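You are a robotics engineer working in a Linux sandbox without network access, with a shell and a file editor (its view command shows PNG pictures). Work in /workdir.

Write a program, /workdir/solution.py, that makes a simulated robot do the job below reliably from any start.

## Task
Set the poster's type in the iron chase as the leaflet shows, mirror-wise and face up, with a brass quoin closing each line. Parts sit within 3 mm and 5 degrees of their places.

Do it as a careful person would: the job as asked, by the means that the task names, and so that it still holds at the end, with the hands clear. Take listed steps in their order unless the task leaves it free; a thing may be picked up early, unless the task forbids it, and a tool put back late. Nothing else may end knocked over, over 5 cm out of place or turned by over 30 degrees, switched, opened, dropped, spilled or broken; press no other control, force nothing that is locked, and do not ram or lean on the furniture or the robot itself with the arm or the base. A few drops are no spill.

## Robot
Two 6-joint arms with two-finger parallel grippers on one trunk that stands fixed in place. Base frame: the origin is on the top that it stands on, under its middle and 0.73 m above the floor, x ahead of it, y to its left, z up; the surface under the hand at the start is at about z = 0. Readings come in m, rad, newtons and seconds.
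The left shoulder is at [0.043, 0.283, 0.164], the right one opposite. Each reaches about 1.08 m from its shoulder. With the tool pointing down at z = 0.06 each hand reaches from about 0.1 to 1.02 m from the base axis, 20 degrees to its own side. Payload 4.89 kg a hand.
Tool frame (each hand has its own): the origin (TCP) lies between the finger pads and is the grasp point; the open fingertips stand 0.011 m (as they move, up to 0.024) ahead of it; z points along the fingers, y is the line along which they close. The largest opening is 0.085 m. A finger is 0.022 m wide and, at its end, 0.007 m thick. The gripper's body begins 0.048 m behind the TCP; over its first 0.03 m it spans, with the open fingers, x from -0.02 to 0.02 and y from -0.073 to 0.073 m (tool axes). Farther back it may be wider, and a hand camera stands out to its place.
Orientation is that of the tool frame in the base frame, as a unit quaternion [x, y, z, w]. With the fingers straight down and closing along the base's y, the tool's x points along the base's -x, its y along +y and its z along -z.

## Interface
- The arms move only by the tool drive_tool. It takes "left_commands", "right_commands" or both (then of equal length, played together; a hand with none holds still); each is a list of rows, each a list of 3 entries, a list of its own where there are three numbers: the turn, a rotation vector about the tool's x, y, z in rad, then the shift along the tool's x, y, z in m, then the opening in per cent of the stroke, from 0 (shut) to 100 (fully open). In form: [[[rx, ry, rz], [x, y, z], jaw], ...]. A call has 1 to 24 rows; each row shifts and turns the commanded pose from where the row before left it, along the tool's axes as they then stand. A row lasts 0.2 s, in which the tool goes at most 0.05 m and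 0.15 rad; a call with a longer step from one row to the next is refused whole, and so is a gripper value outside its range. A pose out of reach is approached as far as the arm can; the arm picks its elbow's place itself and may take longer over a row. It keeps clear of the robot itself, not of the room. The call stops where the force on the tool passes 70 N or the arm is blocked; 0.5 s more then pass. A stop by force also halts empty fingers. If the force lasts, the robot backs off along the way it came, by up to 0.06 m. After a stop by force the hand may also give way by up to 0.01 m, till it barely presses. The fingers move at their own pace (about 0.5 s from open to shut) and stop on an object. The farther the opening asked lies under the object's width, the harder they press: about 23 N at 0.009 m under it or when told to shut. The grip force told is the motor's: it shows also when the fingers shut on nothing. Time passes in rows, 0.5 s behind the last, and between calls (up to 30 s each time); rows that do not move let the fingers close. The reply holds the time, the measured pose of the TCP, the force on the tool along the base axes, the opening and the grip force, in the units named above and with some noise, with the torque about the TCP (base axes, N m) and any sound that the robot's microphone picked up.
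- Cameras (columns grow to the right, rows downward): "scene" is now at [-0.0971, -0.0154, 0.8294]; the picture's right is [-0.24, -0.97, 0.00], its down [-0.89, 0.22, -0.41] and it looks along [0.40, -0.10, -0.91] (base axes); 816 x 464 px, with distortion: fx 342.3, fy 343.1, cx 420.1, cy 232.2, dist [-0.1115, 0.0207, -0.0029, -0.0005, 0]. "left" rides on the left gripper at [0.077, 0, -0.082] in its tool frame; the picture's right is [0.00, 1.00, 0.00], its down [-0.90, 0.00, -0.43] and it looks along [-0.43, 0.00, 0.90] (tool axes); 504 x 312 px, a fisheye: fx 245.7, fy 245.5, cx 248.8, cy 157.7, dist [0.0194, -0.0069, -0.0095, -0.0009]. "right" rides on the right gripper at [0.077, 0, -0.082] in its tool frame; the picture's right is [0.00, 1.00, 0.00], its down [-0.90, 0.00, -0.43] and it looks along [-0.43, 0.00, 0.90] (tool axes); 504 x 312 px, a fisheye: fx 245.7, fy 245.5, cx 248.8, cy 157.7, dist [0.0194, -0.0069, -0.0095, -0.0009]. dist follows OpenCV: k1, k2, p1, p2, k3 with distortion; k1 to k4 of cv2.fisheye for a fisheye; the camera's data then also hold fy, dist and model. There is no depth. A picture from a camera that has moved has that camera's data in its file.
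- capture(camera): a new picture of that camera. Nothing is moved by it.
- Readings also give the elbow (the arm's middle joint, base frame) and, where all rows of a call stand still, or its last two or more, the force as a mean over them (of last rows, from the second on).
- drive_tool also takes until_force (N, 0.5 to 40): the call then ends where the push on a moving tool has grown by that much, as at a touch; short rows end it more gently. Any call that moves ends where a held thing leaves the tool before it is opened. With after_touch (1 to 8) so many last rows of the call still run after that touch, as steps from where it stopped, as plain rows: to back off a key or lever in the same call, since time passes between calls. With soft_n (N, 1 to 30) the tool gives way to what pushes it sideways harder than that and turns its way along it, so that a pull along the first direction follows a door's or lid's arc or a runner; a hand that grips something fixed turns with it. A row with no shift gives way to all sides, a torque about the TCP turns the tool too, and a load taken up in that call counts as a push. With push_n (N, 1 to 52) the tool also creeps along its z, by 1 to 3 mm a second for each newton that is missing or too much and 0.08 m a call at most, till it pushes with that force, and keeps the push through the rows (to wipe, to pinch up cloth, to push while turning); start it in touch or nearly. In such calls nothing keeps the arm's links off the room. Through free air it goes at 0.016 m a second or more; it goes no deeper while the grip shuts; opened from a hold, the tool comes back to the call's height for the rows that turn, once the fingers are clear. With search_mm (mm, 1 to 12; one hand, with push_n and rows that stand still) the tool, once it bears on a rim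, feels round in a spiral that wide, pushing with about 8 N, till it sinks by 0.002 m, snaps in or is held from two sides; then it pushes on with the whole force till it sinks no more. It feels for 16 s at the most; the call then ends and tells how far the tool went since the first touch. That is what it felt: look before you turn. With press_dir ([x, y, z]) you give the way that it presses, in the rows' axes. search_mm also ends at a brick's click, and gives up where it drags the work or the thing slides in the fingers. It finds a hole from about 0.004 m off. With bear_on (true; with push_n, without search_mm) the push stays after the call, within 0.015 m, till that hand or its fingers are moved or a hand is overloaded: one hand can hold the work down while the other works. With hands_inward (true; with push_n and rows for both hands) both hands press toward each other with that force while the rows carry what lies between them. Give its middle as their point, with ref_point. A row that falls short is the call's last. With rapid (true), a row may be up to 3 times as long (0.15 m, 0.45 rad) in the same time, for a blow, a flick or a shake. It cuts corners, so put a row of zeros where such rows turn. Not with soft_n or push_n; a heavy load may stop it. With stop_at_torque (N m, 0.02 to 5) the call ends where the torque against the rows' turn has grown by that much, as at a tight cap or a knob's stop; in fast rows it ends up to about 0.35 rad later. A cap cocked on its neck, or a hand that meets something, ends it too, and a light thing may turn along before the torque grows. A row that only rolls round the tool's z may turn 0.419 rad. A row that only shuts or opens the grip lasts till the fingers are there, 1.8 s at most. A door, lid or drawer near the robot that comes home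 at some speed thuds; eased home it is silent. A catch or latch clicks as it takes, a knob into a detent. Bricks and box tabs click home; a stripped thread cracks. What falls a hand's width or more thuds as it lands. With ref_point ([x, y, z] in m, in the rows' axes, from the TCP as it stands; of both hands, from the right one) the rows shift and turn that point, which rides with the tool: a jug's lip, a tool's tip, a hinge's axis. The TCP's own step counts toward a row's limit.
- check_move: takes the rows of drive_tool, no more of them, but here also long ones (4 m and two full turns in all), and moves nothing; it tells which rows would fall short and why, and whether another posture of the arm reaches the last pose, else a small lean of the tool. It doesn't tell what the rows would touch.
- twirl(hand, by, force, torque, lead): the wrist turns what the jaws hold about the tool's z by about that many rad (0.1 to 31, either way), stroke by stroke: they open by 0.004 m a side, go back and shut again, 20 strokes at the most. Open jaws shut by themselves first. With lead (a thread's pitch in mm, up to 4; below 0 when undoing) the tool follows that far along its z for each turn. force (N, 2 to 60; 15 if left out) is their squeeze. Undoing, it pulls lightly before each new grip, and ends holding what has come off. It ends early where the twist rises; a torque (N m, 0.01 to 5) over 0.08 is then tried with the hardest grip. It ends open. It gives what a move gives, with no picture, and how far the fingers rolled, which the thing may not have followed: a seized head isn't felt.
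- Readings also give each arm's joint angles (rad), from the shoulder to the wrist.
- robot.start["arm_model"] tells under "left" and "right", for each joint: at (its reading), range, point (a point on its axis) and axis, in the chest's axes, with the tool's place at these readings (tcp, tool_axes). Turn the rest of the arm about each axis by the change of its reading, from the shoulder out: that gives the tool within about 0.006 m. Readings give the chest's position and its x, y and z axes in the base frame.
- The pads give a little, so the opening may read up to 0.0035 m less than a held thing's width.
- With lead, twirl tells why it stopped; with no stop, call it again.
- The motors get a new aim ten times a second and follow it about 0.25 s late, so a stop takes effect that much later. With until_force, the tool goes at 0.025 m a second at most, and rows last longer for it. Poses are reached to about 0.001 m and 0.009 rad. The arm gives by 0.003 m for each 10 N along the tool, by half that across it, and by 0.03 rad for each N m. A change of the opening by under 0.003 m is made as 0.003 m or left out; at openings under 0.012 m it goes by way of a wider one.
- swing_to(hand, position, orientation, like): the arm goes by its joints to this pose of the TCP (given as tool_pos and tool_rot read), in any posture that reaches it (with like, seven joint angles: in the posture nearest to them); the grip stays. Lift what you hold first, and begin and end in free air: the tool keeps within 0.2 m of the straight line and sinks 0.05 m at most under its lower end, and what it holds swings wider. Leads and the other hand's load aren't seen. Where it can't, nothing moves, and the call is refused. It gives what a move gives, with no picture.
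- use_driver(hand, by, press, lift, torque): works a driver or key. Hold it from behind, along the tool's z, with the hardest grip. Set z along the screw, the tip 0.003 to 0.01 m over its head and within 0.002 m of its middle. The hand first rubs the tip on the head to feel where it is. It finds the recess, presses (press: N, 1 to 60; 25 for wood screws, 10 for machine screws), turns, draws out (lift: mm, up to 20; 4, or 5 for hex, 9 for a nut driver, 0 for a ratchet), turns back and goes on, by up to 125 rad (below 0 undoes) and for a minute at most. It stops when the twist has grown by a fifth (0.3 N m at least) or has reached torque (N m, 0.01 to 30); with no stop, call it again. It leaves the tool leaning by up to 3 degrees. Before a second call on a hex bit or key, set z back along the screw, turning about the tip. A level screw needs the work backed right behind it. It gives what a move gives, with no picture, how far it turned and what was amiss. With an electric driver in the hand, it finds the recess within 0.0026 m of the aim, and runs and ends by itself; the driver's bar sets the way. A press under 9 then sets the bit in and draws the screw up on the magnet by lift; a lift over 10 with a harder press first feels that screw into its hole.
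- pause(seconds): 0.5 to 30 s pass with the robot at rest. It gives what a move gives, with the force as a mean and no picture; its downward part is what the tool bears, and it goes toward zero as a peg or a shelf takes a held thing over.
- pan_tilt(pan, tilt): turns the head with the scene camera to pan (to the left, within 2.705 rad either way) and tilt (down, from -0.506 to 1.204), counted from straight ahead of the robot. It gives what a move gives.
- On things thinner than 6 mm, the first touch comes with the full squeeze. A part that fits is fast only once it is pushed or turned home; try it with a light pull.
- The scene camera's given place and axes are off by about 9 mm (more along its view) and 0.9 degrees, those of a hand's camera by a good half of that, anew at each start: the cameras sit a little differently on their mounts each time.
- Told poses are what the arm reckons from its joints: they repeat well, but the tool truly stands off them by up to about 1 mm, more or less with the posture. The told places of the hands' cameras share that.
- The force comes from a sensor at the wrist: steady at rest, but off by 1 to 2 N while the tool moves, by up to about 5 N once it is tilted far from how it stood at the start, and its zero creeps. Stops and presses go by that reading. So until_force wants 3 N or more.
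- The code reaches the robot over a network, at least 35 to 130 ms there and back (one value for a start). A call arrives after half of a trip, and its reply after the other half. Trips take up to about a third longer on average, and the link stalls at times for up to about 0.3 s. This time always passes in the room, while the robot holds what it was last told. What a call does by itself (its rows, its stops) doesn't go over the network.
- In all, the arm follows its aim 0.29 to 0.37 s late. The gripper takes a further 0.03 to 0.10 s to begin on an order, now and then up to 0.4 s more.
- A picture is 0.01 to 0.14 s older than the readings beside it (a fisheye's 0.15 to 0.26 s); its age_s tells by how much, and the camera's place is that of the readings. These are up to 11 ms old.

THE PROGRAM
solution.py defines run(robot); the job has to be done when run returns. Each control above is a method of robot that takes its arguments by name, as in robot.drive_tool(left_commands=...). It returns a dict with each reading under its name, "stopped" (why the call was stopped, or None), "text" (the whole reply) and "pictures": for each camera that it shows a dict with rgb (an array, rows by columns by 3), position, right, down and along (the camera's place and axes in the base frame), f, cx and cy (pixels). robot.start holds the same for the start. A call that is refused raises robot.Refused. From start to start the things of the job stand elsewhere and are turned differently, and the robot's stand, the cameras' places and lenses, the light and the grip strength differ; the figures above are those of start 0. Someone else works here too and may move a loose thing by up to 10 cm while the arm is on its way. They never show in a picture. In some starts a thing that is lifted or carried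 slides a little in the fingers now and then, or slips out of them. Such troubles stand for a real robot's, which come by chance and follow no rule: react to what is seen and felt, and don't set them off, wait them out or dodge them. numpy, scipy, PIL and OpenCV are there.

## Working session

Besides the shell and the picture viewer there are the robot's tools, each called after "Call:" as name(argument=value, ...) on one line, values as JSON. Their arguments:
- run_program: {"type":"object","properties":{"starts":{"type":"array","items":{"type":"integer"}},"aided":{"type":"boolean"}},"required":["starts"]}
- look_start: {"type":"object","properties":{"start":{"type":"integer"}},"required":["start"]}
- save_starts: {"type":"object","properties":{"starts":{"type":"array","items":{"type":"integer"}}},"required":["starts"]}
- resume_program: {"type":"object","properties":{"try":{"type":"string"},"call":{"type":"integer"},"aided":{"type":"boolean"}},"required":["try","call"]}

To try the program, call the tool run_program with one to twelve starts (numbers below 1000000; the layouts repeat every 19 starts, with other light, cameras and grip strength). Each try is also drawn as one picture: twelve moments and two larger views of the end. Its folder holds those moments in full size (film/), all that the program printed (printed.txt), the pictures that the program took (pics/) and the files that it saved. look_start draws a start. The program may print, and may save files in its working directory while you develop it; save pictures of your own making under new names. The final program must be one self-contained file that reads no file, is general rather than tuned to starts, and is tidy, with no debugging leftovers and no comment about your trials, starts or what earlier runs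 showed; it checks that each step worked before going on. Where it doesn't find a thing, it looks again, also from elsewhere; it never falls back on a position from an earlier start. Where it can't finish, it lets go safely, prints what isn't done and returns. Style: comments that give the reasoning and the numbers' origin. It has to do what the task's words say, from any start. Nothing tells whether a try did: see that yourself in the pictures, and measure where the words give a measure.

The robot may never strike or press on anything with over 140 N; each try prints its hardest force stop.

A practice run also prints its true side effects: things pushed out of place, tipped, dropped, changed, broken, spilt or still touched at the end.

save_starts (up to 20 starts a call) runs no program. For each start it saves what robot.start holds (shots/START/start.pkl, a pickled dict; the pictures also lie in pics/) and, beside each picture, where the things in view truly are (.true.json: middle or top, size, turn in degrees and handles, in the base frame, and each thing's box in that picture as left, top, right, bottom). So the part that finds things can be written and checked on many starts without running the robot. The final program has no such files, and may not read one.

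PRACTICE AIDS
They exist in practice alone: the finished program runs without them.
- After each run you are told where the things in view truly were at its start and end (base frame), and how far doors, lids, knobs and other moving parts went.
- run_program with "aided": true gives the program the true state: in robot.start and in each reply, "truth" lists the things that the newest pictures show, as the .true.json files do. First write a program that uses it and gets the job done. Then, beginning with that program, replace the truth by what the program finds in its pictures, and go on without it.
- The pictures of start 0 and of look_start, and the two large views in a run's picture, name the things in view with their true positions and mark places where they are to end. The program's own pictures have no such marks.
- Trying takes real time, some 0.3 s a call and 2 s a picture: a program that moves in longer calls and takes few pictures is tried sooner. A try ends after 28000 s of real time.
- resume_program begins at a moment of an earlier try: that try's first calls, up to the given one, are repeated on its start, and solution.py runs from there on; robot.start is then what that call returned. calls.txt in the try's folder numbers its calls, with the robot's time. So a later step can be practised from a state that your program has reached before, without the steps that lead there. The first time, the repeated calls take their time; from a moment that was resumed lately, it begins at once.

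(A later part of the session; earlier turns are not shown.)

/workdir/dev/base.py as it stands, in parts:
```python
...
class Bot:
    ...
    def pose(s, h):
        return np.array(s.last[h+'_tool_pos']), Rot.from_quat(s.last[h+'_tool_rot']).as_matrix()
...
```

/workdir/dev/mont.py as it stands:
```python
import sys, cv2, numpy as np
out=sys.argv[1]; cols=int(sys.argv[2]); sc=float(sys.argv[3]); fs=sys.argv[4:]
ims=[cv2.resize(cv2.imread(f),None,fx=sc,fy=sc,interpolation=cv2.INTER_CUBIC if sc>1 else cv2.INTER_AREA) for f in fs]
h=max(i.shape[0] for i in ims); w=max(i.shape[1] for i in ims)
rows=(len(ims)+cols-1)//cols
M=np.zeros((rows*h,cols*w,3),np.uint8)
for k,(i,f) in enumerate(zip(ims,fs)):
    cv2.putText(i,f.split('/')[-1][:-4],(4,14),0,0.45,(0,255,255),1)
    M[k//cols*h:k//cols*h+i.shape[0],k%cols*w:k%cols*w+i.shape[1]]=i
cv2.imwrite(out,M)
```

```bash
cd /workdir; ls runs/004_start1; cut -c1-150 runs/004_start1/printed.txt | awk '{print}' | head -50; python3 -c "
import pickle, numpy as np, cv2
from scipy.spatial.transform import Rotation as Rot
L=pickle.load(open('runs/004_start1/log.pkl','rb'))
for k,e in enumerate(L):
    h=e['hand'];p=e['pic'];d=e['read']
    R=Rot.from_quat(d[h+'_tool_rot']).as_matrix()
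    cv2.imwrite(f'/tmp/c{k}.png',p['rgb'][:,:,::-1])
    if e['tag']=='chase':print(k,h,e['tag'] if e['tag']=='chase' else e['tag']['name'],np.round(R.T@(p['position']-d[h+'_tool_pos']),4),np.round(R.T@p['along'],4),np.round(R.T@p['right'],4),d[h+'_joint angles'])
print(len(L))
"; python3 dev/mont.py v/a.png 4 0.9 /tmp/c{0..19}.png
```

```text
calls.txt
film
film.png
log.pkl
pics
printed.txt
solution.py
[{'name': 'iron chase', 'centre': [0.309, 0.083, 0.009], 'size': [0.246, 0.152, 0.018], 'yaw': -92.0, 'tilt': 0, 'foot_top_z': [0.0, 0.018]}, {'name':
go left [0.45 0.55 0.3 ] err [-0.3 -0.3 -0.1] [-0.002 -0.004  0.   ] None t 1.1 []
go right [ 0.45 -0.5   0.3 ] err [ 0.   0.3 -0.2] [ 0.004 -0.002  0.   ] None t 4.0 []
go right [0.369  0.083  0.1708] err [-0.5 -1.2 -2.4] [-0.0102  0.0015  0.0002] None t 7.6 []
go right [0.3717 0.083  0.0999] err [ 0.3 -0.2 -0.3] [0.0017 0.0058 0.0078] None t 9.8 []
go right [0.3376 0.083  0.1311] err [0.  0.3 0.1] [ 0.004 -0.002 -0.002] None t 12.4 []
go right [0.2742 0.083  0.1718] err [-0.1  0.8 -0.1] [-0.004 -0.006 -0.002] None t 14.7 []
go right [0.3302 0.1008 0.1411] err [-0.4 -0.2 -0.1] [0.0053 0.0047 0.0013] None t 17.7 []
go right [0.309  0.143  0.1708] err [-0.1  0.4 -0.8] [-0.0078 -0.0037 -0.0027] None t 20.9 []
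go right [0.309  0.0857 0.1441] err [ 0.6 -0.6  0.3] [ 0.0042 -0.0014  0.0065] None t 23.5 []
go right [0.3114 0.0797 0.1629] err [ 0.5 -0.  -0.5] [ 0.0045 -0.      0.0009] None t 26.3 []
go right [0.3033 0.0782 0.1724] err [-0.4 -0.1 -0.1] [0.0038 0.0014 0.0004] None t 30.3 []
go right [0.3111 0.0813 0.1441] err [ 0.1 -0.4 -0.4] [-0.0007 -0.0019 -0.0049] None t 34.3 []
go right [0.309  0.0803 0.1441] err [ 0.1  0.4 -0.5] [-0.0028 -0.     -0.0036] None t 37.5 []
go right [0.309  0.0445 0.1677] err [-0.2 -0.5  0.5] [ 0.0052 -0.0014 -0.001 ] None t 39.9 []
go right [0.3016 0.083  0.1724] err [0.  0.4 0.6] [-0.004  0.008  0.002] None t 44.2 []
go right [ 0.2455 -0.1768  0.0669] err [ 0.8 -0.9 -0.6] [-0.0008 -0.      0.0051] None t 48.0 []
go right [ 0.236  -0.2014  0.0865] err [0.  0.3 0.3] [ 0.0078 -0.0043 -0.0018] None t 50.6 []
go right [ 0.3795 -0.137   0.0669] err [ 0.4  0.2 -1. ] [-0.0098  0.0058  0.0022] None t 54.4 []
go right [ 0.3532 -0.137   0.0865] err [0.  0.2 0.2] [ 0.004 -0.002 -0.006] None t 57.0 []
go right [ 0.2355 -0.0488  0.0669] err [-0.4 -0.7 -0.1] [-0.0045 -0.005   0.0064] None t 60.8 []
go right [ 0.226  -0.0734  0.0865] err [0.1 0.5 0.1] [0.     0.     0.0026] None t 63.4 []
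go right [0.4705 0.059  0.0669] err [ 0.3 -0.9 -0.5] [0.0024 0.0015 0.0015] None t 67.3 []
go right [0.4442 0.059  0.0865] err [-0.1 -0.4  0.6] [ 0.008  0.002 -0.004] None t 69.9 []
go right [ 0.4815 -0.119   0.0669] err [-1.   0.2  1.2] [ 0.0006  0.0015 -0.0063] None t 72.7 []
go right [ 0.4552 -0.119   0.0865] err [ 0.8 -0.2 -0.2] [-0.004  0.002  0.004] None t 75.3 []
go right [ 0.4  -0.2   0.25] err [-0.8  0.1 -0.1] [ 0.002 -0.002 -0.006] None t 78.1 []
go right [ 0.45 -0.5   0.3 ] err [ 0.6 -0.5  0.3] [ 0.006 -0.004  0.006] None t 80.2 []
go left [0.369  0.083  0.1708] err [-1.   0.5 -1.1] [0.0043 0.0015 0.0011] None t 83.2 []
go left [0.3717 0.083  0.0999] err [-0.   0.2 -0.3] [0.0024 0.0034 0.0015] None t 85.4 []
go left [0.3376 0.083  0.1311] err [ 0.4 -0.1  0.4] [ 0.002  0.002 -0.002] None t 88.0 []
go left [0.2742 0.083  0.1718] err [-0.2  0.5 -0.4] [ 0.    -0.006 -0.002] None t 90.2 []
go left [0.3302 0.0652 0.1411] err [ 0.5 -0.1  0.6] [-0.0004  0.0008 -0.0019] None t 93.3 []
go left [0.309  0.023  0.1708] err [ 0.1 -0.3 -0.2] [-0.0039 -0.0025 -0.0028] None t 96.5 []
go left [0.309  0.0803 0.1441] err [-0.9 -0.1 -0.3] [ 0.0028  0.     -0.0008] None t 99.1 []
go left [0.3114 0.0863 0.1629] err [-0.2  0.8 -0.3] [-0.0027  0.0009  0.0054] None t 101.9 []
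go left [0.3033 0.0878 0.1724] err [-0.1 -0.2  0.3] [-0.0031  0.0032  0.0021] None t 105.9 []
go left [0.3111 0.0847 0.1441] err [ 0.6 -0.3  0.1] [ 0.0033 -0.0031  0.0004] None t 109.9 []
go left [0.309  0.0857 0.1441] err [-0.1  0.3  0.3] [ 0.0028 -0.      0.0036] None t 113.2 []
go left [0.309  0.1215 0.1677] err [-0.4 -0.1 -0.1] [-0.001   0.      0.0008] None t 115.6 []
go left [0.3016 0.083  0.1724] err [-0.2 -0.2  0.6] [ 0.002  0.006 -0.004] None t 119.8 []
go left [0.2565 0.3788 0.0669] err [ 0.2 -0.6 -1.1] [-0.0043 -0.0029  0.0033] None t 123.6 []
go left [0.247  0.4034 0.0865] err [ 3.5 -6.9 -6. ] [ 0.1154  0.0447 -0.0004] None t 126.2 []
go left [0.2455 0.3148 0.0669] err [-0.1 -0.6  0.2] [ 0.0046 -0.0037  0.0012] None t 128.6 []
go left [0.236  0.3394 0.0865] err [ 2.2 -4.4 -3.4] [ 0.0702  0.0247 -0.0021] None t 131.2 []
go left [0.2245 0.2188 0.0669] err [-0.5  0.2 -0.6] [ 0.0033 -0.0041 -0.0044] None t 133.8 []
go left [0.215  0.2434 0.0865] err [-0.1 -0.4  0. ] [-0.0044  0.0006  0.0018] None t 136.4 []
go left [0.4875 0.315  0.0669] err [-0.  -0.7  0.3] [ 0.0022 -0.0044 -0.0087] None t 140.2 []
go left [0.4612 0.315  0.0865] err [ 0.3 -0.5  0.7] [-0.002  0.002  0.008] None t 142.9 []
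go left [0.1585 0.2168 0.0669] err [-0.2  1.5 -0.1] [ 0.004  -0.0022 -0.0058] None t 146.7 []
0 right chase [ 0.0771  0.0003 -0.081 ] [-4.307e-01  4.000e-04  9.025e-01] [-5.e-04  1.e+00 -7.e-04] [0.677, 0.419, 0.0, 1.491, 1.553, 1.304, 0.632]
1 right chase [ 0.0769  0.0004 -0.0813] [-4.311e-01 -1.000e-04  9.023e-01] [-1.4e-03  1.0e+00 -6.0e-04] [0.674, 0.489, 0.0, 1.574, 1.709, 1.302, 0.618]
2 right chase [ 0.077   0.0002 -0.081 ] [-4.316e-01  4.000e-04  9.021e-01] [-6.e-04  1.e+00 -8.e-04] [0.831, 0.288, 0.0, 1.815, 2.103, 1.569, 0.833]
3 right chase [ 0.0771  0.0001 -0.0809] [-4.306e-01  1.000e-04  9.024e-01] [-7.e-04  1.e+00 -4.e-04] [0.923, 0.183, 0.0, 1.833, 2.014, 1.576, 0.925]
4 right chase [ 0.0771  0.0001 -0.0809] [-0.4312 -0.0012  0.9022] [-1.3000e-03  1.0001e+00  8.0000e-04] [0.846, 0.386, 0.0, 1.606, 1.794, 1.536, 0.141]
5 right chase [ 0.0767 -0.0003 -0.0811] [-4.302e-01 -4.000e-04  9.027e-01] [3.e-04 1.e+00 5.e-04] [1.025, 0.565, 0.0, 1.255, 1.431, 1.798, -0.496]
6 right chase [ 0.0764  0.0001 -0.0809] [-4.310e-01 -9.000e-04  9.023e-01] [-1.1e-03  1.0e+00  5.0e-04] [0.874, 0.248, 0.0, 1.829, 2.079, 1.573, -0.703]
7 right chase [ 0.0767 -0.0004 -0.0811] [-0.4314 -0.0015  0.9022] [-6.0e-04  1.0e+00  1.3e-03] [0.862, 0.218, 0.0, 1.815, 2.035, 1.569, -1.339]
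8 right chase [ 0.0769  0.0001 -0.0811] [-4.305e-01  1.000e-04  9.026e-01] [4.e-04 1.e+00 1.e-04] [0.871, 0.195, 0.0, 1.815, 2.012, 1.567, 0.168]
9 right chase [ 0.077   0.0002 -0.0811] [-4.297e-01  1.000e-04  9.029e-01] [-1.e-03  1.e+00 -6.e-04] [0.866, 0.243, 0.0, 1.838, 2.08, 1.573, 1.567]
10 right chase [ 0.0772  0.0003 -0.0812] [-0.4289  0.001   0.9033] [-7.0e-04  1.0e+00 -1.4e-03] [0.867, 0.241, 0.0, 1.84, 2.079, 1.573, 2.438]
11 right chase [ 0.0768  0.0002 -0.0809] [-0.4307 -0.0012  0.9025] [-5.0e-04  1.0e+00  1.2e-03] [0.712, 0.037, 0.0, 2.1, 2.339, 1.344, 2.306]
12 right chase [ 0.077   0.0003 -0.0811] [-4.304e-01  2.000e-04  9.026e-01] [-0.0017  1.     -0.001 ] [0.878, 0.208, 0.0, 1.796, 1.995, 1.567, 0.88]
23 left chase [ 0.0782 -0.0004 -0.0803] [-0.4313  0.002   0.9022] [ 7.0e-04  1.0e+00 -1.8e-03] [0.429, 0.148, 0.0, 1.831, 1.574, 1.393, 0.396]
24 left chase [ 0.0781 -0.0002 -0.0798] [-0.4314  0.0021  0.9022] [ 9.0e-04  1.0e+00 -1.8e-03] [0.428, 0.237, 0.0, 1.925, 1.759, 1.393, 0.394]
25 left chase [ 0.0784 -0.0002 -0.0801] [-4.312e-01 -2.000e-04  9.022e-01] [-1.2e-03  1.0e+00 -3.0e-04] [0.571, -0.026, 0.0, 2.178, 2.15, 1.573, 0.569]
26 left chase [ 0.0782 -0.0002 -0.0801] [-0.4297 -0.      0.903 ] [-1.4e-03  1.0e+00 -6.0e-04] [0.663, -0.185, 0.0, 2.201, 2.018, 1.573, 0.661]
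27 left chase [ 0.0779  0.0001 -0.0802] [-4.293e-01  5.000e-04  9.032e-01] [-0.001   1.     -0.0011] [0.623, 0.079, 0.0, 1.997, 1.876, 1.587, -0.075]
28 left chase [ 0.0777 -0.0001 -0.0801] [-4.310e-01  6.000e-04  9.024e-01] [ 8.e-04  1.e+00 -3.e-04] [0.866, 0.209, 0.0, 1.773, 1.641, 1.848, -0.656]
29 left chase [ 0.078  -0.0002 -0.0803] [-4.301e-01  6.000e-04  9.027e-01] [-0.0012  1.     -0.0012] [0.62, -0.086, 0.0, 2.196, 2.107, 1.576, -0.953]
30 left chase [ 0.0782  0.     -0.0803] [-4.307e-01 -7.000e-04  9.026e-01] [1.e-04 1.e+00 8.e-04] [0.595, -0.124, 0.0, 2.175, 2.051, 1.567, -1.599]
31 left chase [ 0.0783 -0.0002 -0.0802] [-4.312e-01 -9.000e-04  9.023e-01] [-0.e+00  1.e+00  9.e-04] [0.606, -0.152, 0.0, 2.169, 2.016, 1.567, -0.096]
32 left chase [ 0.078  -0.0001 -0.0804] [-4.300e-01 -2.000e-04  9.028e-01] [-1.4e-03  1.0e+00 -5.0e-04] [0.604, -0.093, 0.0, 2.201, 2.11, 1.573, 1.302]
33 left chase [ 0.0784  0.0001 -0.08  ] [-4.311e-01 -8.000e-04  9.023e-01] [-7.e-04  1.e+00  5.e-04] [0.604, -0.098, 0.0, 2.206, 2.105, 1.574, 2.176]
34 left chase [ 0.0779  0.0002 -0.0804] [-4.302e-01 -6.000e-04  9.028e-01] [-1.1e-03  1.0e+00  2.0e-04] [0.33, -0.339, 0.0, 2.377, 2.14, 1.285, 1.915]
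35 left chase [ 0.0781 -0.     -0.08  ] [-0.4313 -0.0015  0.9022] [-0.0013  1.      0.001 ] [0.618, -0.141, 0.0, 2.159, 2.012, 1.569, 0.616]
52
```

View /workdir/v/a.png

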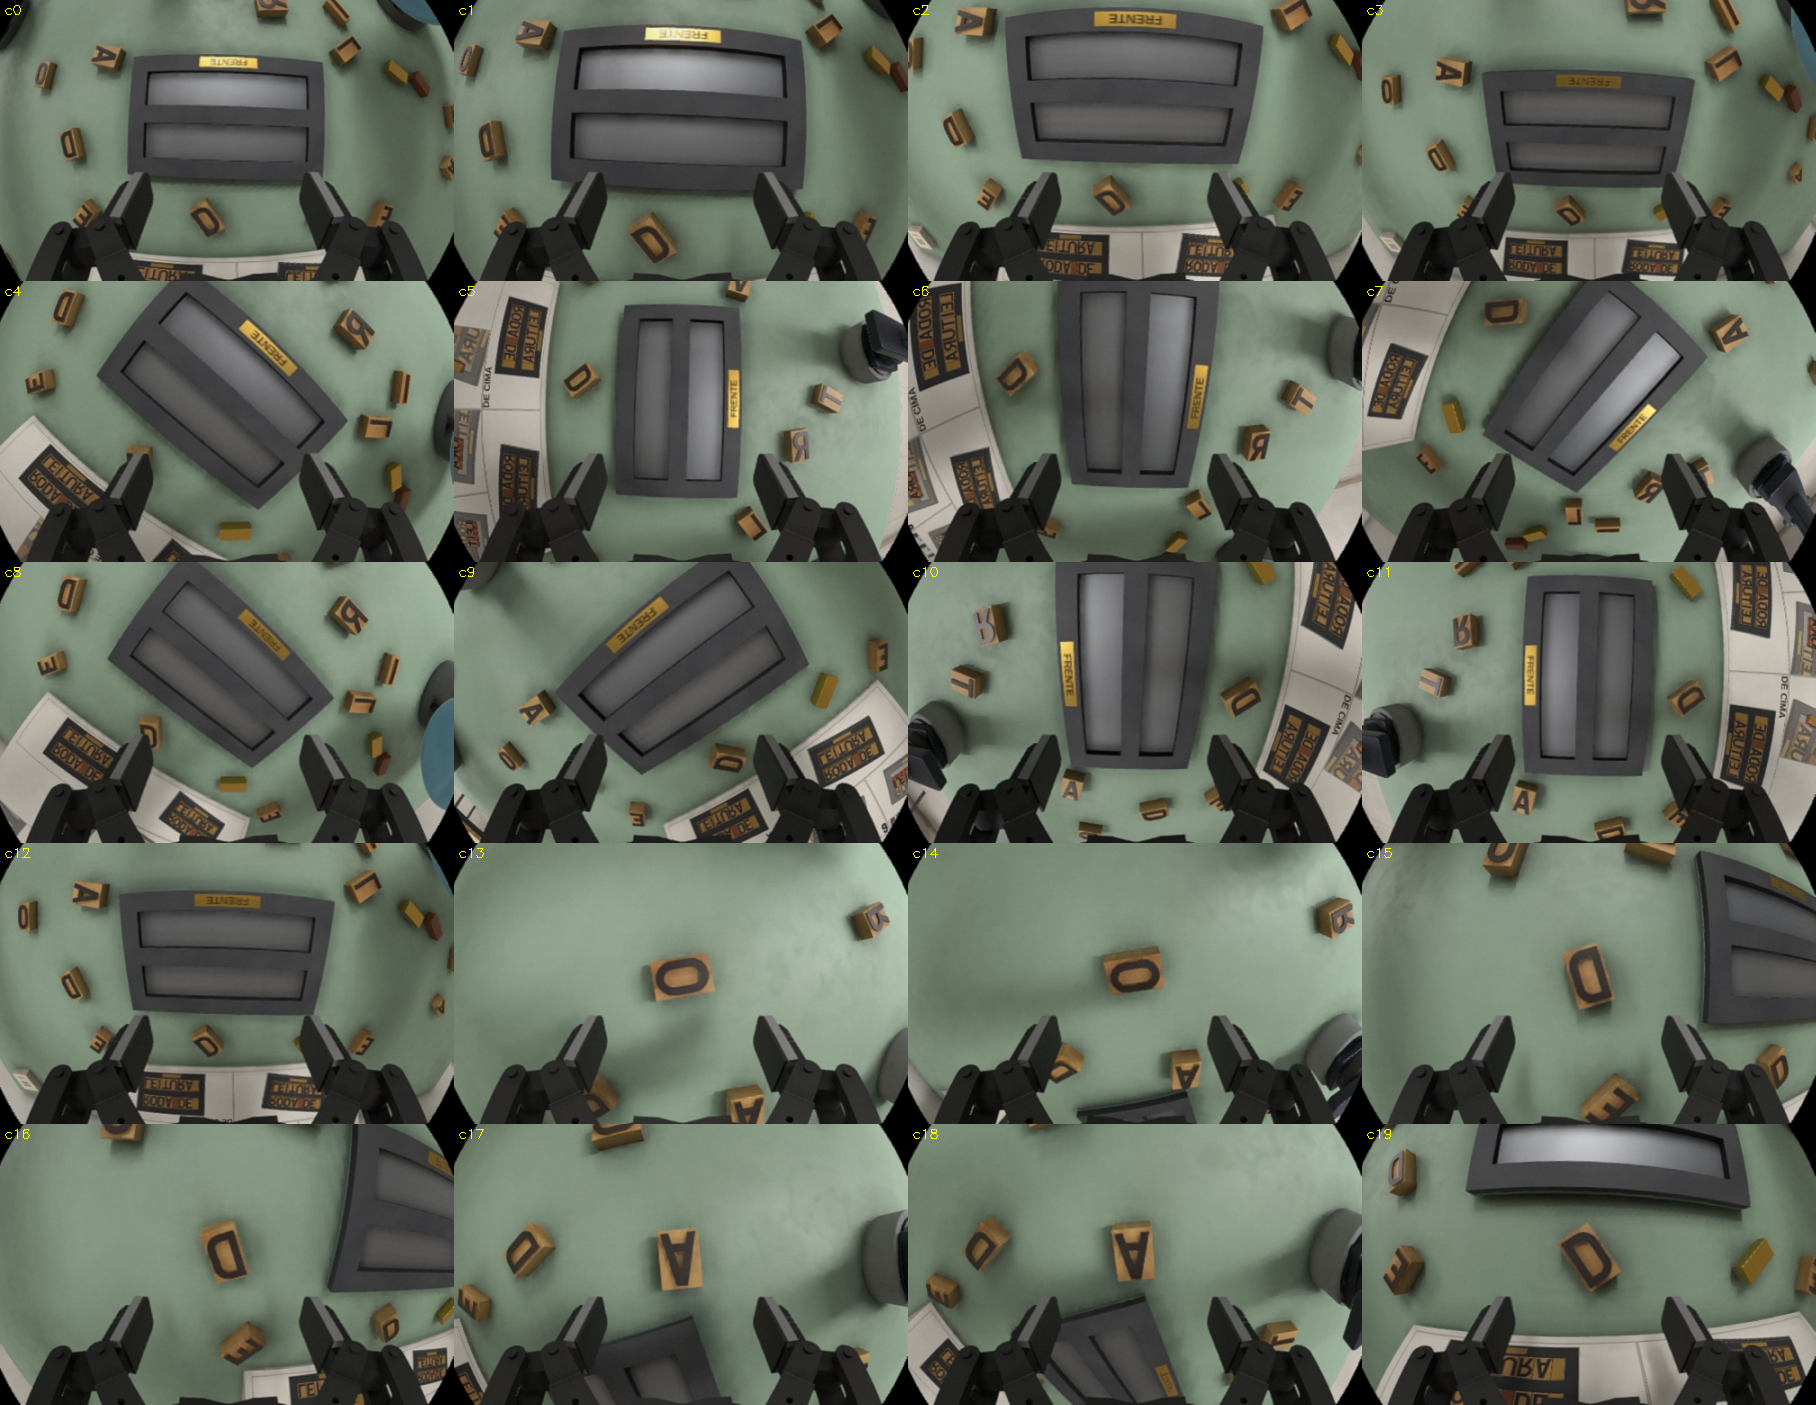

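```bash
cd /workdir; python3 -c "
import cv2, numpy as np
ims=[]
for k in list(range(13,23))+list(range(36,46))+[48,49,50,51]:
    im=cv2.imread(f'/tmp/c{k}.png')[90:210,192:312]
    ims.append(cv2.resize(im,None,fx=2.6,fy=2.6,interpolation=cv2.INTER_CUBIC))
cv2.imwrite('v/a.png',np.vstack([np.hstack(ims[j:j+6]) for j in range(0,24,6)]))
"
```

```text
(no output)
```

View /workdir/v/a.png

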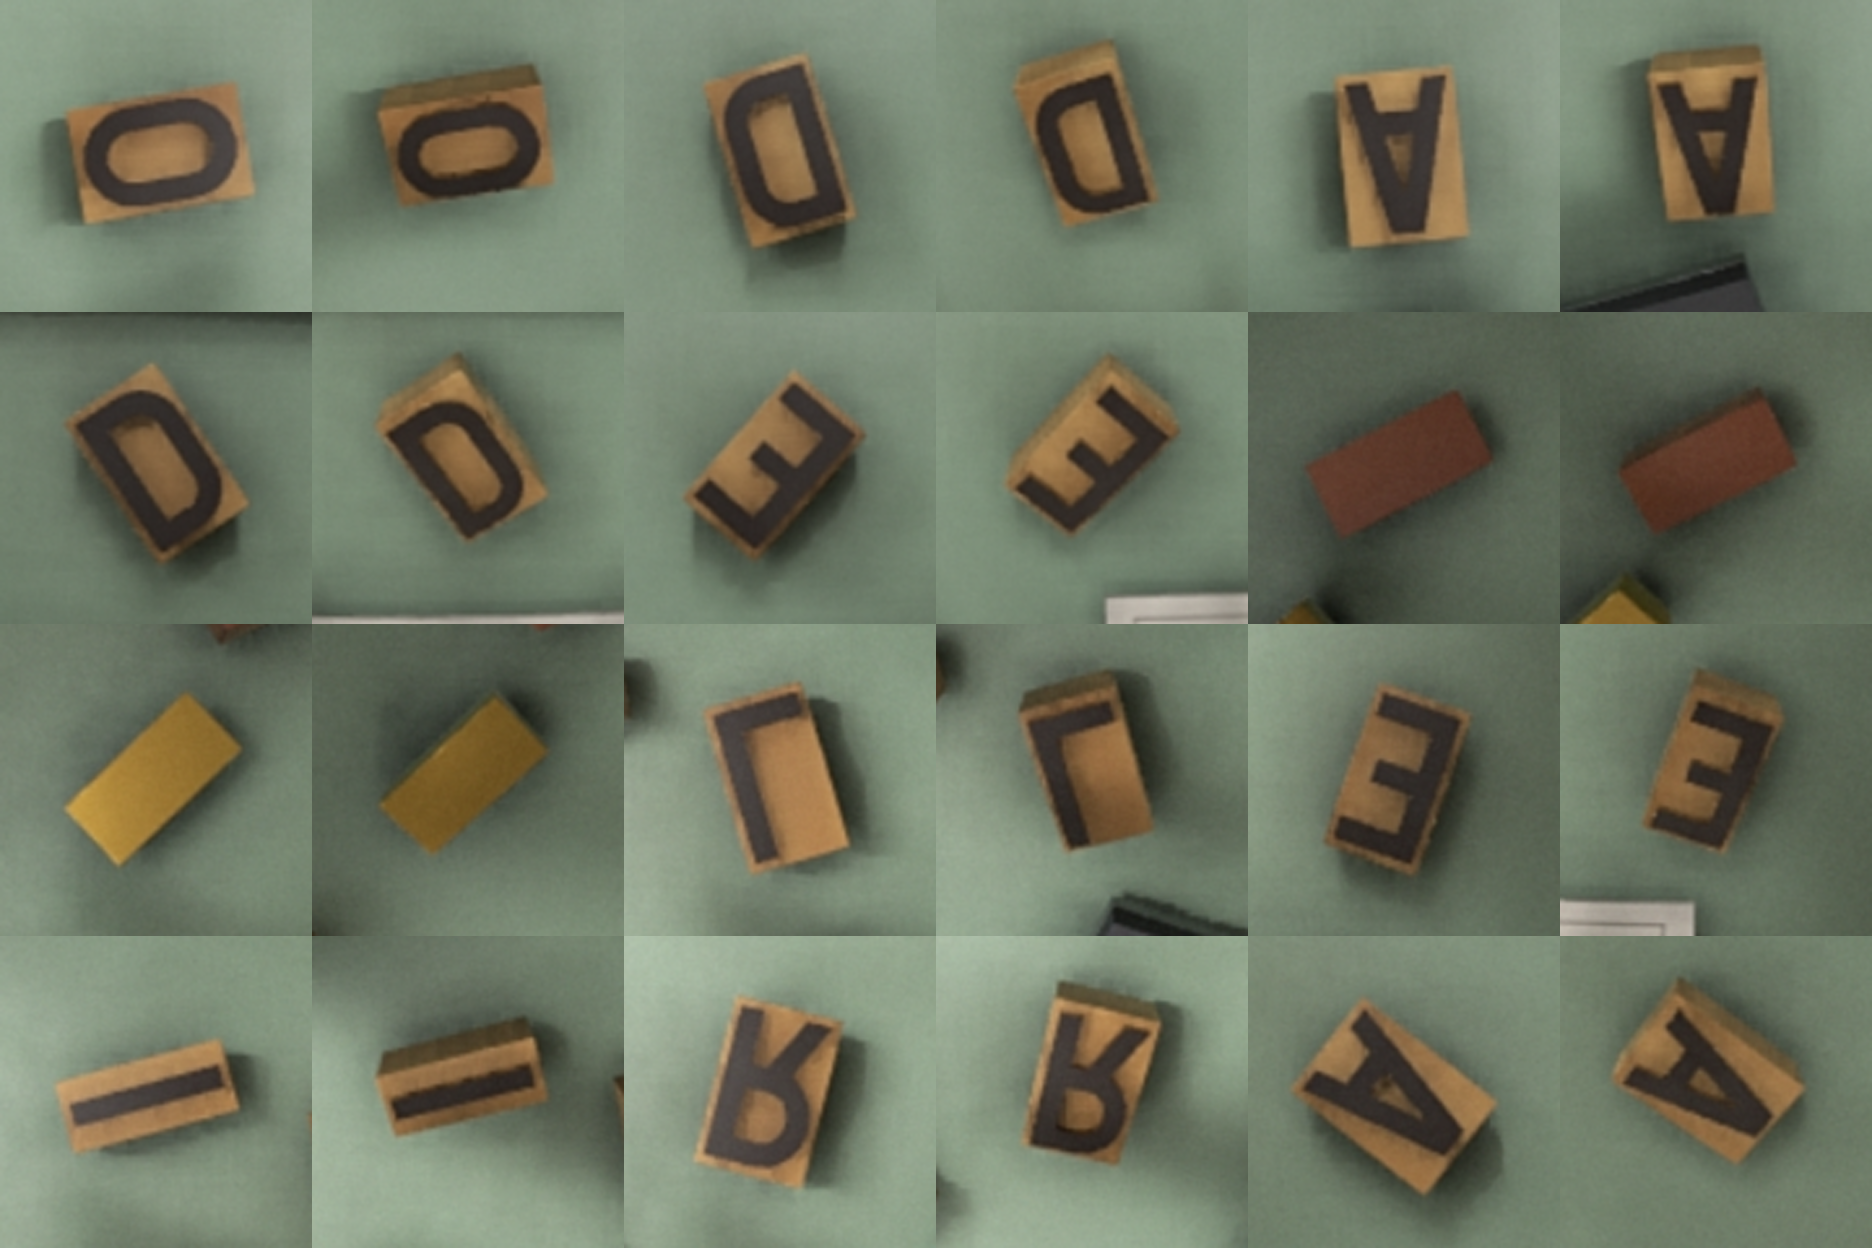

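```bash
cd /workdir; cat > dev/cam.py <<'EOF'
import numpy as np, cv2
from scipy.spatial.transform import Rotation as Rot
class View:
    def __init__(s, pic, fix=None):
        s.pic=pic; s.rgb=pic['rgb'].astype(np.float32)
        M=np.array([pic['right'],pic['down'],pic['along']],float).T
        u,_,vt=np.linalg.svd(M); s.R0=u@vt; s.p0=np.array(pic['position'],float)
        s.set(np.zeros(6) if fix is None else fix)
    def set(s,fix):
        s.R=s.R0@Rot.from_rotvec(fix[3:6]).as_matrix(); s.p=s.p0+s.R0@fix[:3]
    def project(s,P):
        q=(P-s.p)@s.R; pic=s.pic; k=pic['dist']
        r=np.hypot(q[...,0],q[...,1])+1e-12
        t=np.arctan2(r,q[...,2]); t2=t*t
        g=t*(1+t2*(k[0]+t2*(k[1]+t2*(k[2]+t2*k[3]))))/r
        return np.stack([pic['f']*g*q[...,0]+pic['cx'],pic['fy']*g*q[...,1]+pic['cy']],-1)
    def sample(s,uv):
        uv=uv.astype(np.float32)
        return cv2.remap(s.rgb,uv[...,0],uv[...,1],cv2.INTER_CUBIC)
    def ortho(s,pose,z,hx,hy,res):
        xs=np.arange(-hx,hx+res/2,res); ys=np.arange(hy,-hy-res/2,-res)
        X,Y=np.meshgrid(xs,ys); c,sn=np.cos(pose[2]),np.sin(pose[2])
        P=np.stack([pose[0]+c*X-sn*Y,pose[1]+sn*X+c*Y,np.full_like(X,z)],-1)
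        return s.sample(s.project(P))
EOF
python3 -c "
import sys; sys.path.insert(0,'dev')
from cam import *
import pickle
L=pickle.load(open('runs/004_start1/log.pkl','rb'))
ims=[View(L[k]['pic']).ortho([0.309,0.083,np.radians(-92)],0.018,0.14,0.09,0.00045) for k in (1,2,5,11,24,28,30,34,35)]
cv2.imwrite('v/a.png',np.vstack([np.hstack(ims[j:j+3]) for j in (0,3,6)])[:,:,::-1])
"
```

```text
[ WARN:0@0.408] global loadsave.cpp:1063 imwrite_ Unsupported depth image for selected encoder is fallbacked to CV_8U.
```

View /workdir/v/a.png

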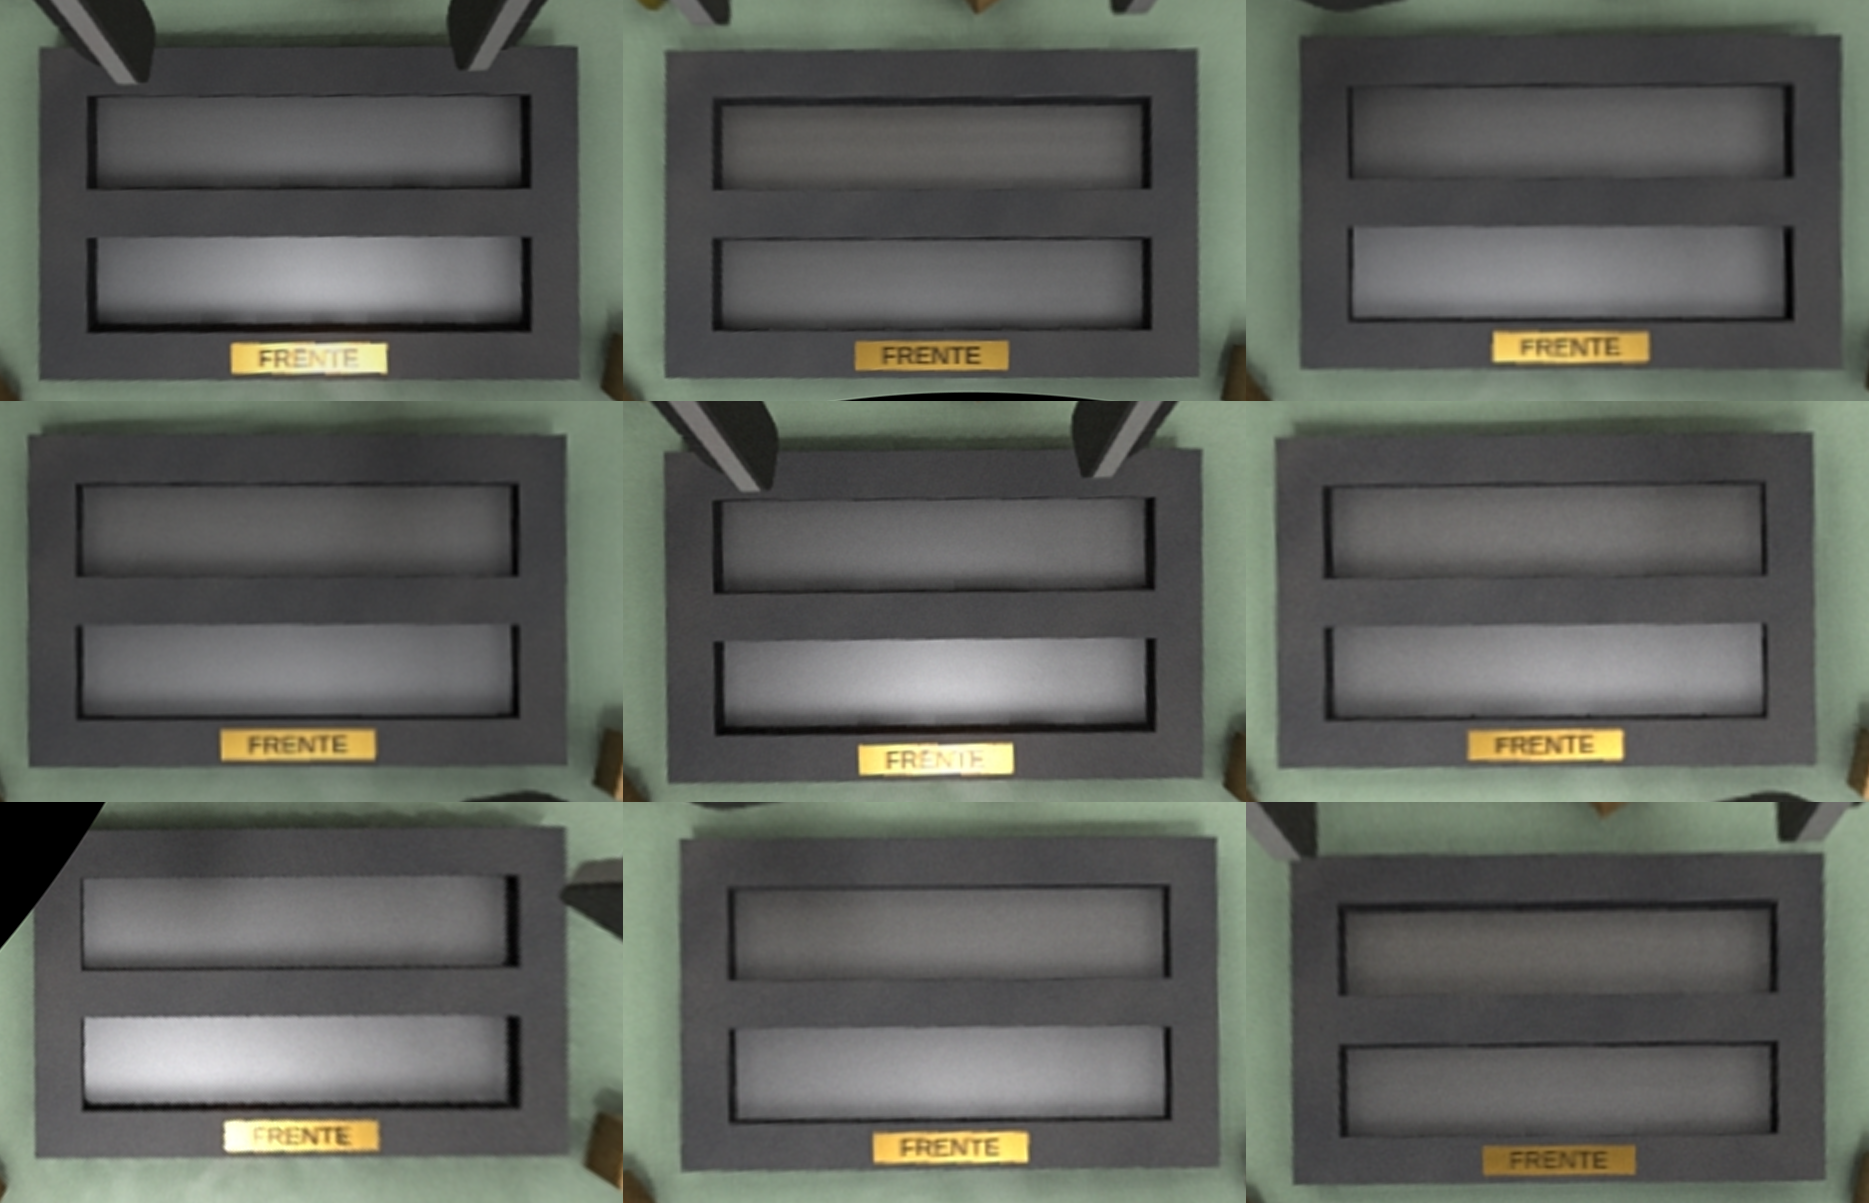

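```bash
cd /workdir; cat > dev/cal1.py <<'EOF'
import sys; sys.path.insert(0,'dev')
from cam import *
import pickle
from scipy.optimize import least_squares
from scipy.ndimage import gaussian_filter1d
L=pickle.load(open(sys.argv[1],'rb'))
L=[e for e in L if e['tag']=='chase']
pose0=np.array([float(a) for a in sys.argv[2:5]]); pose0[2]=np.radians(pose0[2])
def world(pose,P):
    c,s=np.cos(pose[2]),np.sin(pose[2])
    return np.stack([pose[0]+c*P[...,0]-s*P[...,1],pose[1]+s*P[...,0]+c*P[...,1],P[...,2]],-1)
def local(pose,P):
    c,s=np.cos(pose[2]),np.sin(pose[2]); d=P[:2]-pose[:2]
    return np.array([c*d[0]+s*d[1],-s*d[0]+c*d[1],P[2]])
def rect(x0,x1,y0,y1,n=(24,14)):
    out=[]
    for y,s in((y0,-1),(y1,1)):
        xs=np.linspace(x0+.004,x1-.004,n[0]); out.append((np.c_[xs,xs*0+y],np.array([0,s])))
    for x,s in((x0,-1),(x1,1)):
        ys=np.linspace(y0+.003,y1-.003,n[1]); out.append((np.c_[ys*0+x,ys],np.array([s,0])))
    return out
def model(g,cam):
    P=[];N=[];W=[]
    for pts,n in rect(-g[0],g[0],-g[1],g[1]):
        z=0.0 if (cam[:2]-pts[0])@n>0 else 0.018
        P.append(np.c_[pts,np.full(len(pts),z)]);N.append(np.tile([*n,0],(len(pts),1)));W.append(np.tile([0,1,0],(len(pts),1)))
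    for pts,n in rect(-g[2],g[2],g[3],g[4],(8,3)):
        P.append(np.c_[pts,np.full(len(pts),g[5])]);N.append(np.tile([*n,0],(len(pts),1)));W.append(np.tile([-1,0,0],(len(pts),1)))
    return map(np.vstack,(P,N,W))
def measure(v,P,N,W,reach):
    uv=v.project(P); T=np.cross([0,0,1.],N)
    t=v.project(P+T*1e-4)-uv; t/=np.linalg.norm(t,axis=1)[:,None]
    n=np.c_[t[:,1],-t[:,0]]; n*=np.sign(((v.project(P+N*1e-4)-uv)*n).sum(1))[:,None]
    s=np.arange(-reach-2,reach+2.01,0.25)
    prof=0
    for a in(-2,-1,0,1,2):
        prof=prof+(v.sample(uv[:,None]+s[None,:,None]*n[:,None]+a*t[:,None])*W[:,None]).sum(-1)/5
    d=gaussian_filter1d(prof,3,axis=1,order=1)*4
    k=8+np.argmax(d[:,8:-8],1); i=np.arange(len(k))
    a,b,c=d[i,k-1],d[i,k],d[i,k+1]
    off=s[k]+0.25*0.5*(a-c)/np.minimum(a-2*b+c,-1e-6)
    ok=(b>3)&(b>=a)&(b>=c)&(uv[:,0]>30)&(uv[:,0]<474)&(uv[:,1]>4)&(uv[:,1]<308)
    return uv+off[:,None]*n,n,ok
g0=np.array([.123,.076,.035,-.073,-.059,.018])
V=[View(e['pic']) for e in L]; H=[0 if e['hand']=='left' else 1 for e in L]
x=np.r_[np.zeros(12),pose0,g0]
for it,reach in enumerate((14,10,6,4,2,2,1.5,1.5)):
    obs=[]
    for v,h in zip(V,H):
        v.set(x[6*h:6*h+6]); cam=local(x[12:15],v.p)
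        P,N,W=model(x[15:],cam)
        Nw=world([0,0,x[14]],N*1.0)
        obs.append((cam,)+measure(v,world(x[12:15],P),Nw,W,reach))
    def res(x,split=False):
        r=[]
        for v,h,(cam,uv,n,ok) in zip(V,H,obs):
            v.set(x[6*h:6*h+6]); P,_,_=model(x[15:],cam)
            r.append((((v.project(world(x[12:15],P))-uv)*n).sum(1))[ok])
        if split: return r
        return np.concatenate(r+[(x[15:]-g0)*(1e5 if it<5 else 30)])
    x=least_squares(res,x,loss='cauchy',f_scale=max(0.3,reach/6),x_scale=1e-3).x
    r=res(x,True)
    print(it,np.round(np.median(np.abs(np.concatenate(r))),3))
print(np.round(x[:6]*1e3,2),np.round(x[6:12]*1e3,2),np.round(x[12:14]*1e3,2),np.degrees(x[14]),np.round(x[15:]*1e3,2))
print([round(float(np.median(np.abs(a))),2) for a in r])
# per view pose
for v,h,(cam,uv,n,ok),e in zip(V,H,obs,L):
    v.set(x[6*h:6*h+6]); P,_,_=model(x[15:],cam)
    f=lambda p:(((v.project(world(p,P)+[0,0,p[3]])-uv)*n).sum(1))[ok]
    s=least_squares(f,np.r_[x[12:15],0],loss='cauchy',f_scale=.3,x_scale=1e-3)
    print(h,np.round((s.x-np.r_[x[12:15],0])*1e3,2),np.round(np.median(np.abs(s.fun)),3),ok.sum(), e['read'][e['hand']+'_joint angles'][-1])
pickle.dump(x,open(sys.argv[1]+'.cal','wb'))
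EOF
time python3 dev/cal1.py runs/004_start1/log.pkl 0.309 0.083 -92
```

```text
0 0.368
1 0.283
2 0.217
3 0.206
4 0.192
5 0.194
6 0.189
7 0.189
[-1.22  8.15 -2.49  4.94  2.19  4.19] [-0.9   4.66 -2.1  -6.63 -0.04 -3.91] [308.94  82.92] -91.74880178091355 [122.73  75.77  35.25 -72.27 -58.83  18.26]
[0.25, 0.26, 0.23, 0.17, 0.13, 0.24, 0.17, 0.29, 0.21, 0.11, 0.16, 0.23, 0.15, 0.14, 0.28, 0.23, 0.17, 0.24, 0.36, 0.12, 0.24, 0.11, 0.14, 0.15, 0.23, 0.19]
1 [-0.24  0.31  0.97  0.25] 0.099 77 0.632
1 [0.1  0.49 1.36 0.01] 0.087 79 0.618
1 [-0.04  0.39  0.64 -0.23] 0.097 98 0.833
1 [ 0.28  0.09  1.03 -0.39] 0.173 92 0.925
1 [-0.05  0.28  0.89 -0.03] 0.063 88 0.141
1 [0.15 0.61 0.86 0.25] 0.126 85 -0.496
1 [ 0.16  0.46 -0.68  0.09] 0.108 78 -0.703
1 [ 0.24  0.49 -0.73  0.07] 0.084 71 -1.339
1 [ 0.23  0.32  0.98 -0.11] 0.073 94 0.168
1 [-0.12 -0.06  0.79 -0.08] 0.112 89 1.567
1 [ 0.18  0.67 -0.74  0.54] 0.106 80 2.438
1 [-0.27  0.1   0.71  0.04] 0.137 90 2.306
1 [-0.21  0.12  0.97 -0.1 ] 0.108 98 0.88
0 [ 0.25 -0.1  -0.2   0.31] 0.109 76 0.396
0 [ 0.38 -0.1   1.7  -0.13] 0.12 77 0.394
0 [-0.23 -0.19  0.56  0.03] 0.117 98 0.569
0 [-0.04 -0.26  0.09 -0.44] 0.185 91 0.661
0 [ 0.33 -0.11 -0.43  0.17] 0.116 90 -0.075
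0 [ 0.11 -0.7  -1.29 -0.19] 0.135 85 -0.656
0 [ 0.19  0.17 -1.19  0.6 ] 0.095 80 -0.953
0 [ 0.27 -0.35 -1.85  0.23] 0.092 74 -1.599
0 [-0.03 -0.19 -0.85 -0.05] 0.092 95 -0.096
0 [-0.12 -0.2  -0.57 -0.16] 0.085 89 1.302
0 [-0.02 -0.76 -1.06  0.09] 0.087 79 2.176
0 [-0.03 -0.3  -2.53  0.59] 0.113 97 1.915
0 [-0.06 -0.29 -0.15 -0.09] 0.106 97 0.616
real	0m12.555s
user	0m20.047s
sys	0m0.104s
```

```bash
cd /workdir; cat >> dev/cal1.py <<'EOF'
# channel edges
rows=[]
for v,h,(cam,uv,n,ok),e in zip(V,H,obs,L):
    v.set(x[6*h:6*h+6]); P,_,_=model(x[15:],cam)
    f=lambda p:(((v.project(world(p,P)+[0,0,p[3]])-uv)*n).sum(1))[ok]
    p=least_squares(f,np.r_[x[12:15],0],loss='cauchy',f_scale=.3,x_scale=1e-3).x
    res_=0.0001
    im=v.ortho(p,0.018+p[3],0.13,0.08,res_).mean(2)
    xs=np.arange(-.13,.13+res_/2,res_)*1e3; ys=np.arange(.08,-.08-res_/2,-res_)*1e3
    def edge(prof,c,near,sg,w=1.5):
        d=gaussian_filter1d(prof,3,order=1)*np.sign(c[1]-c[0])*sg
        m=np.abs(c-near)<w
        return c[m][np.argmax(d[m])]
    py=np.median(im[:,np.abs(xs)<80],axis=1)
    s=f'{h} cam {np.round(cam*1e3)} '
    for y,inn in((54,-1),(11,1),(-11,-1),(-54,1)):
        vis=(cam[1]*1e3-y)*inn>0
        top=edge(py,ys,y,-inn if vis else inn)
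        s+=f' y{y}:{top:.2f}'+('v' if vis else 'h')
        wdt=(cam[1]*1e3-y)*inn/(cam[2]*1e3-18)
        if wdt>0.25:
            b=edge(py,ys,y+inn*wdt*10,inn,2.5); s+='[%.1f]'%(18-(cam[2]*1e3-18)*(b-y)/(cam[1]*1e3-b))
    for yy in (32,-32):
      px=np.median(im[np.abs(ys-yy)<15],axis=0)
      for xx,inn in((-101,1),(101,-1)):
        wdt=(cam[0]*1e3-xx)*inn/(cam[2]*1e3-18)
        if wdt>0.25:
            top=edge(px,xs,xx,-inn); b=edge(px,xs,xx+inn*wdt*10,inn,2.5)
            s+=f' x:{top:.2f}[%.1f]'%(18-(cam[2]*1e3-18)*(b-xx)/(cam[0]*1e3-b))
    print(s)
EOF
python3 dev/cal1.py runs/004_start1/log.pkl 0.309 0.083 -92 | tail -26
```

```text
1 cam [  0.  29. 277.]  y54:54.40v y11:10.30v y-11:-11.10h y-54:-54.10v[9.0] x:-100.70[9.0] x:100.80[9.2] x:-100.70[9.3] x:100.80[10.1]
1 cam [  0.  33. 208.]  y54:54.20v y11:10.50v y-11:-11.00h y-54:-54.20v[8.4] x:-100.90[8.7] x:101.20[8.9] x:-100.60[8.5] x:101.00[9.1]
1 cam [  2. -45. 216.]  y54:53.80v[8.6] y11:11.60h y-11:-10.90v y-54:-54.30v x:-100.80[8.7] x:101.20[9.5] x:-100.90[8.7] x:101.00[9.3]
1 cam [   3. -109.  256.]  y54:53.70v[8.4] y11:10.80h y-11:-11.70v[8.1] y-54:-53.60h x:-100.90[8.9] x:101.10[10.0] x:-101.10[9.4] x:101.10[10.0]
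1 cam [ 20. -20. 239.]  y54:53.60v[8.7] y11:11.90h y-11:-9.50v y-54:-54.40v x:-100.90[8.9] x:101.00[8.6] x:-100.70[8.9] x:100.90[9.2]
1 cam [-31.  -0. 278.]  y54:54.00v y11:11.80h y-11:-11.20h y-54:-54.50v x:-101.00[8.4] x:100.80[9.2] x:-100.70[9.2] x:100.70[9.0]
1 cam [ 70.   3. 229.]  y54:53.60v y11:11.70h y-11:-11.10h y-54:-54.30v[8.8] x:-101.00[8.9] x:-100.70[8.5]
1 cam [ 61.  49. 247.]  y54:55.50v y11:10.40v y-11:-10.80h y-54:-54.00v[9.0] x:-100.90[9.2] x:-100.60[8.8]
1 cam [ 55. -60. 257.]  y54:53.60v[8.8] y11:11.30h y-11:-10.90v y-54:-53.20h x:-100.90[8.8] x:-100.70[8.9]
1 cam [-43. -56. 229.]  y54:53.50v[8.6] y11:11.60h y-11:-11.00v y-54:-52.70h x:-101.00[8.8] x:101.10[9.5] x:-101.00[9.6] x:101.10[9.2]
1 cam [-72.  -3. 229.]  y54:53.40v[7.1] y11:12.30h y-11:-11.10h y-54:-54.30v x:101.00[8.2] x:101.20[9.1]
1 cam [ -6.  -1. 271.]  y54:53.90v y11:12.50h y-11:-11.20h y-54:-54.50v x:-100.50[8.6] x:100.80[8.7] x:-100.80[8.3] x:101.00[9.5]
1 cam [  2. -80. 258.]  y54:53.50v[8.7] y11:11.40h y-11:-10.90v[9.0] y-54:-52.80h x:-101.00[9.1] x:101.00[10.2] x:-100.90[9.1] x:101.00[9.4]
0 cam [ -0.  31. 278.]  y54:54.50v y11:10.20v y-11:-11.00h y-54:-54.00v[9.5] x:-100.50[8.9] x:101.20[9.2] x:-101.00[8.6] x:101.00[9.5]
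0 cam [  0.  34. 208.]  y54:54.20v y11:10.50v y-11:-11.00h y-54:-54.20v[8.5] x:-100.60[8.7] x:101.20[8.9] x:-100.70[9.0] x:100.90[8.7]
0 cam [  3. -43. 218.]  y54:53.40v[8.3] y11:11.80h y-11:-10.80v y-54:-54.30v x:-100.80[8.8] x:101.30[9.5] x:-100.90[8.8] x:101.20[9.1]
0 cam [   4. -107.  257.]  y54:53.30v[8.3] y11:11.10h y-11:-11.40v[8.7] y-54:-53.50h x:-101.30[9.3] x:101.10[9.3] x:-101.20[9.3] x:101.00[10.1]
0 cam [-15. -20. 240.]  y54:53.40v[8.0] y11:12.10h y-11:-9.50v y-54:-54.40v x:-100.80[9.1] x:100.80[9.0] x:-100.60[8.9] x:100.80[8.8]
0 cam [ 32.  -0. 279.]  y54:54.10v y11:12.50h y-11:-11.30h y-54:-54.50v x:-100.80[9.3] x:101.10[8.6] x:-100.80[9.3] x:101.20[8.6]
0 cam [-68.  -4. 231.]  y54:53.50v[7.2] y11:11.80h y-11:-11.50h y-54:-54.30v x:101.10[9.1] x:100.70[9.0]
0 cam [-65.  41. 248.]  y54:55.40v y11:10.30v y-11:-11.00h y-54:-54.10v[9.5] x:100.90[9.3] x:100.70[9.3]
0 cam [-48. -63. 259.]  y54:53.60v[8.8] y11:11.20h y-11:-10.90v y-54:-52.50h x:100.80[9.5] x:101.00[9.1]
0 cam [ 47. -50. 230.]  y54:53.70v[8.7] y11:11.60h y-11:-10.80v y-54:-54.60v x:-100.80[9.1] x:101.10[8.9] x:-101.00[9.4] x:101.10[9.8]
0 cam [ 69.   3. 230.]  y54:53.90v y11:12.00h y-11:-11.20h y-54:-54.10v[9.1] x:-100.60[8.2] x:-100.80[8.8]
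0 cam [  4.   1. 271.]  y54:54.20v y11:11.90h y-11:-10.90h y-54:-54.30v x:-100.70[9.0] x:100.40[8.2] x:-100.50[8.8] x:100.90[9.6]
0 cam [  4. -78. 259.]  y54:53.10v[8.4] y11:11.10h y-11:-11.00v[8.7] y-54:-52.80h x:-100.80[8.9] x:101.00[9.8] x:-100.90[9.4] x:101.20[9.6]
```

```bash
cd /workdir; ls runs/004_start1/film; python3 -c "
import cv2;print(cv2.imread('runs/004_start1/film.png').shape, cv2.imread('runs/004_start1/film/00_0s.png').shape)"
```

```text
00_0s.png
01_14s.png
02_30s.png
03_41s.png
04_61s.png
05_73s.png
06_89s.png
07_100s.png
08_120s.png
09_134s.png
10_159s.png
11_171s.png
(1000, 1280, 3) (400, 640, 3)
```

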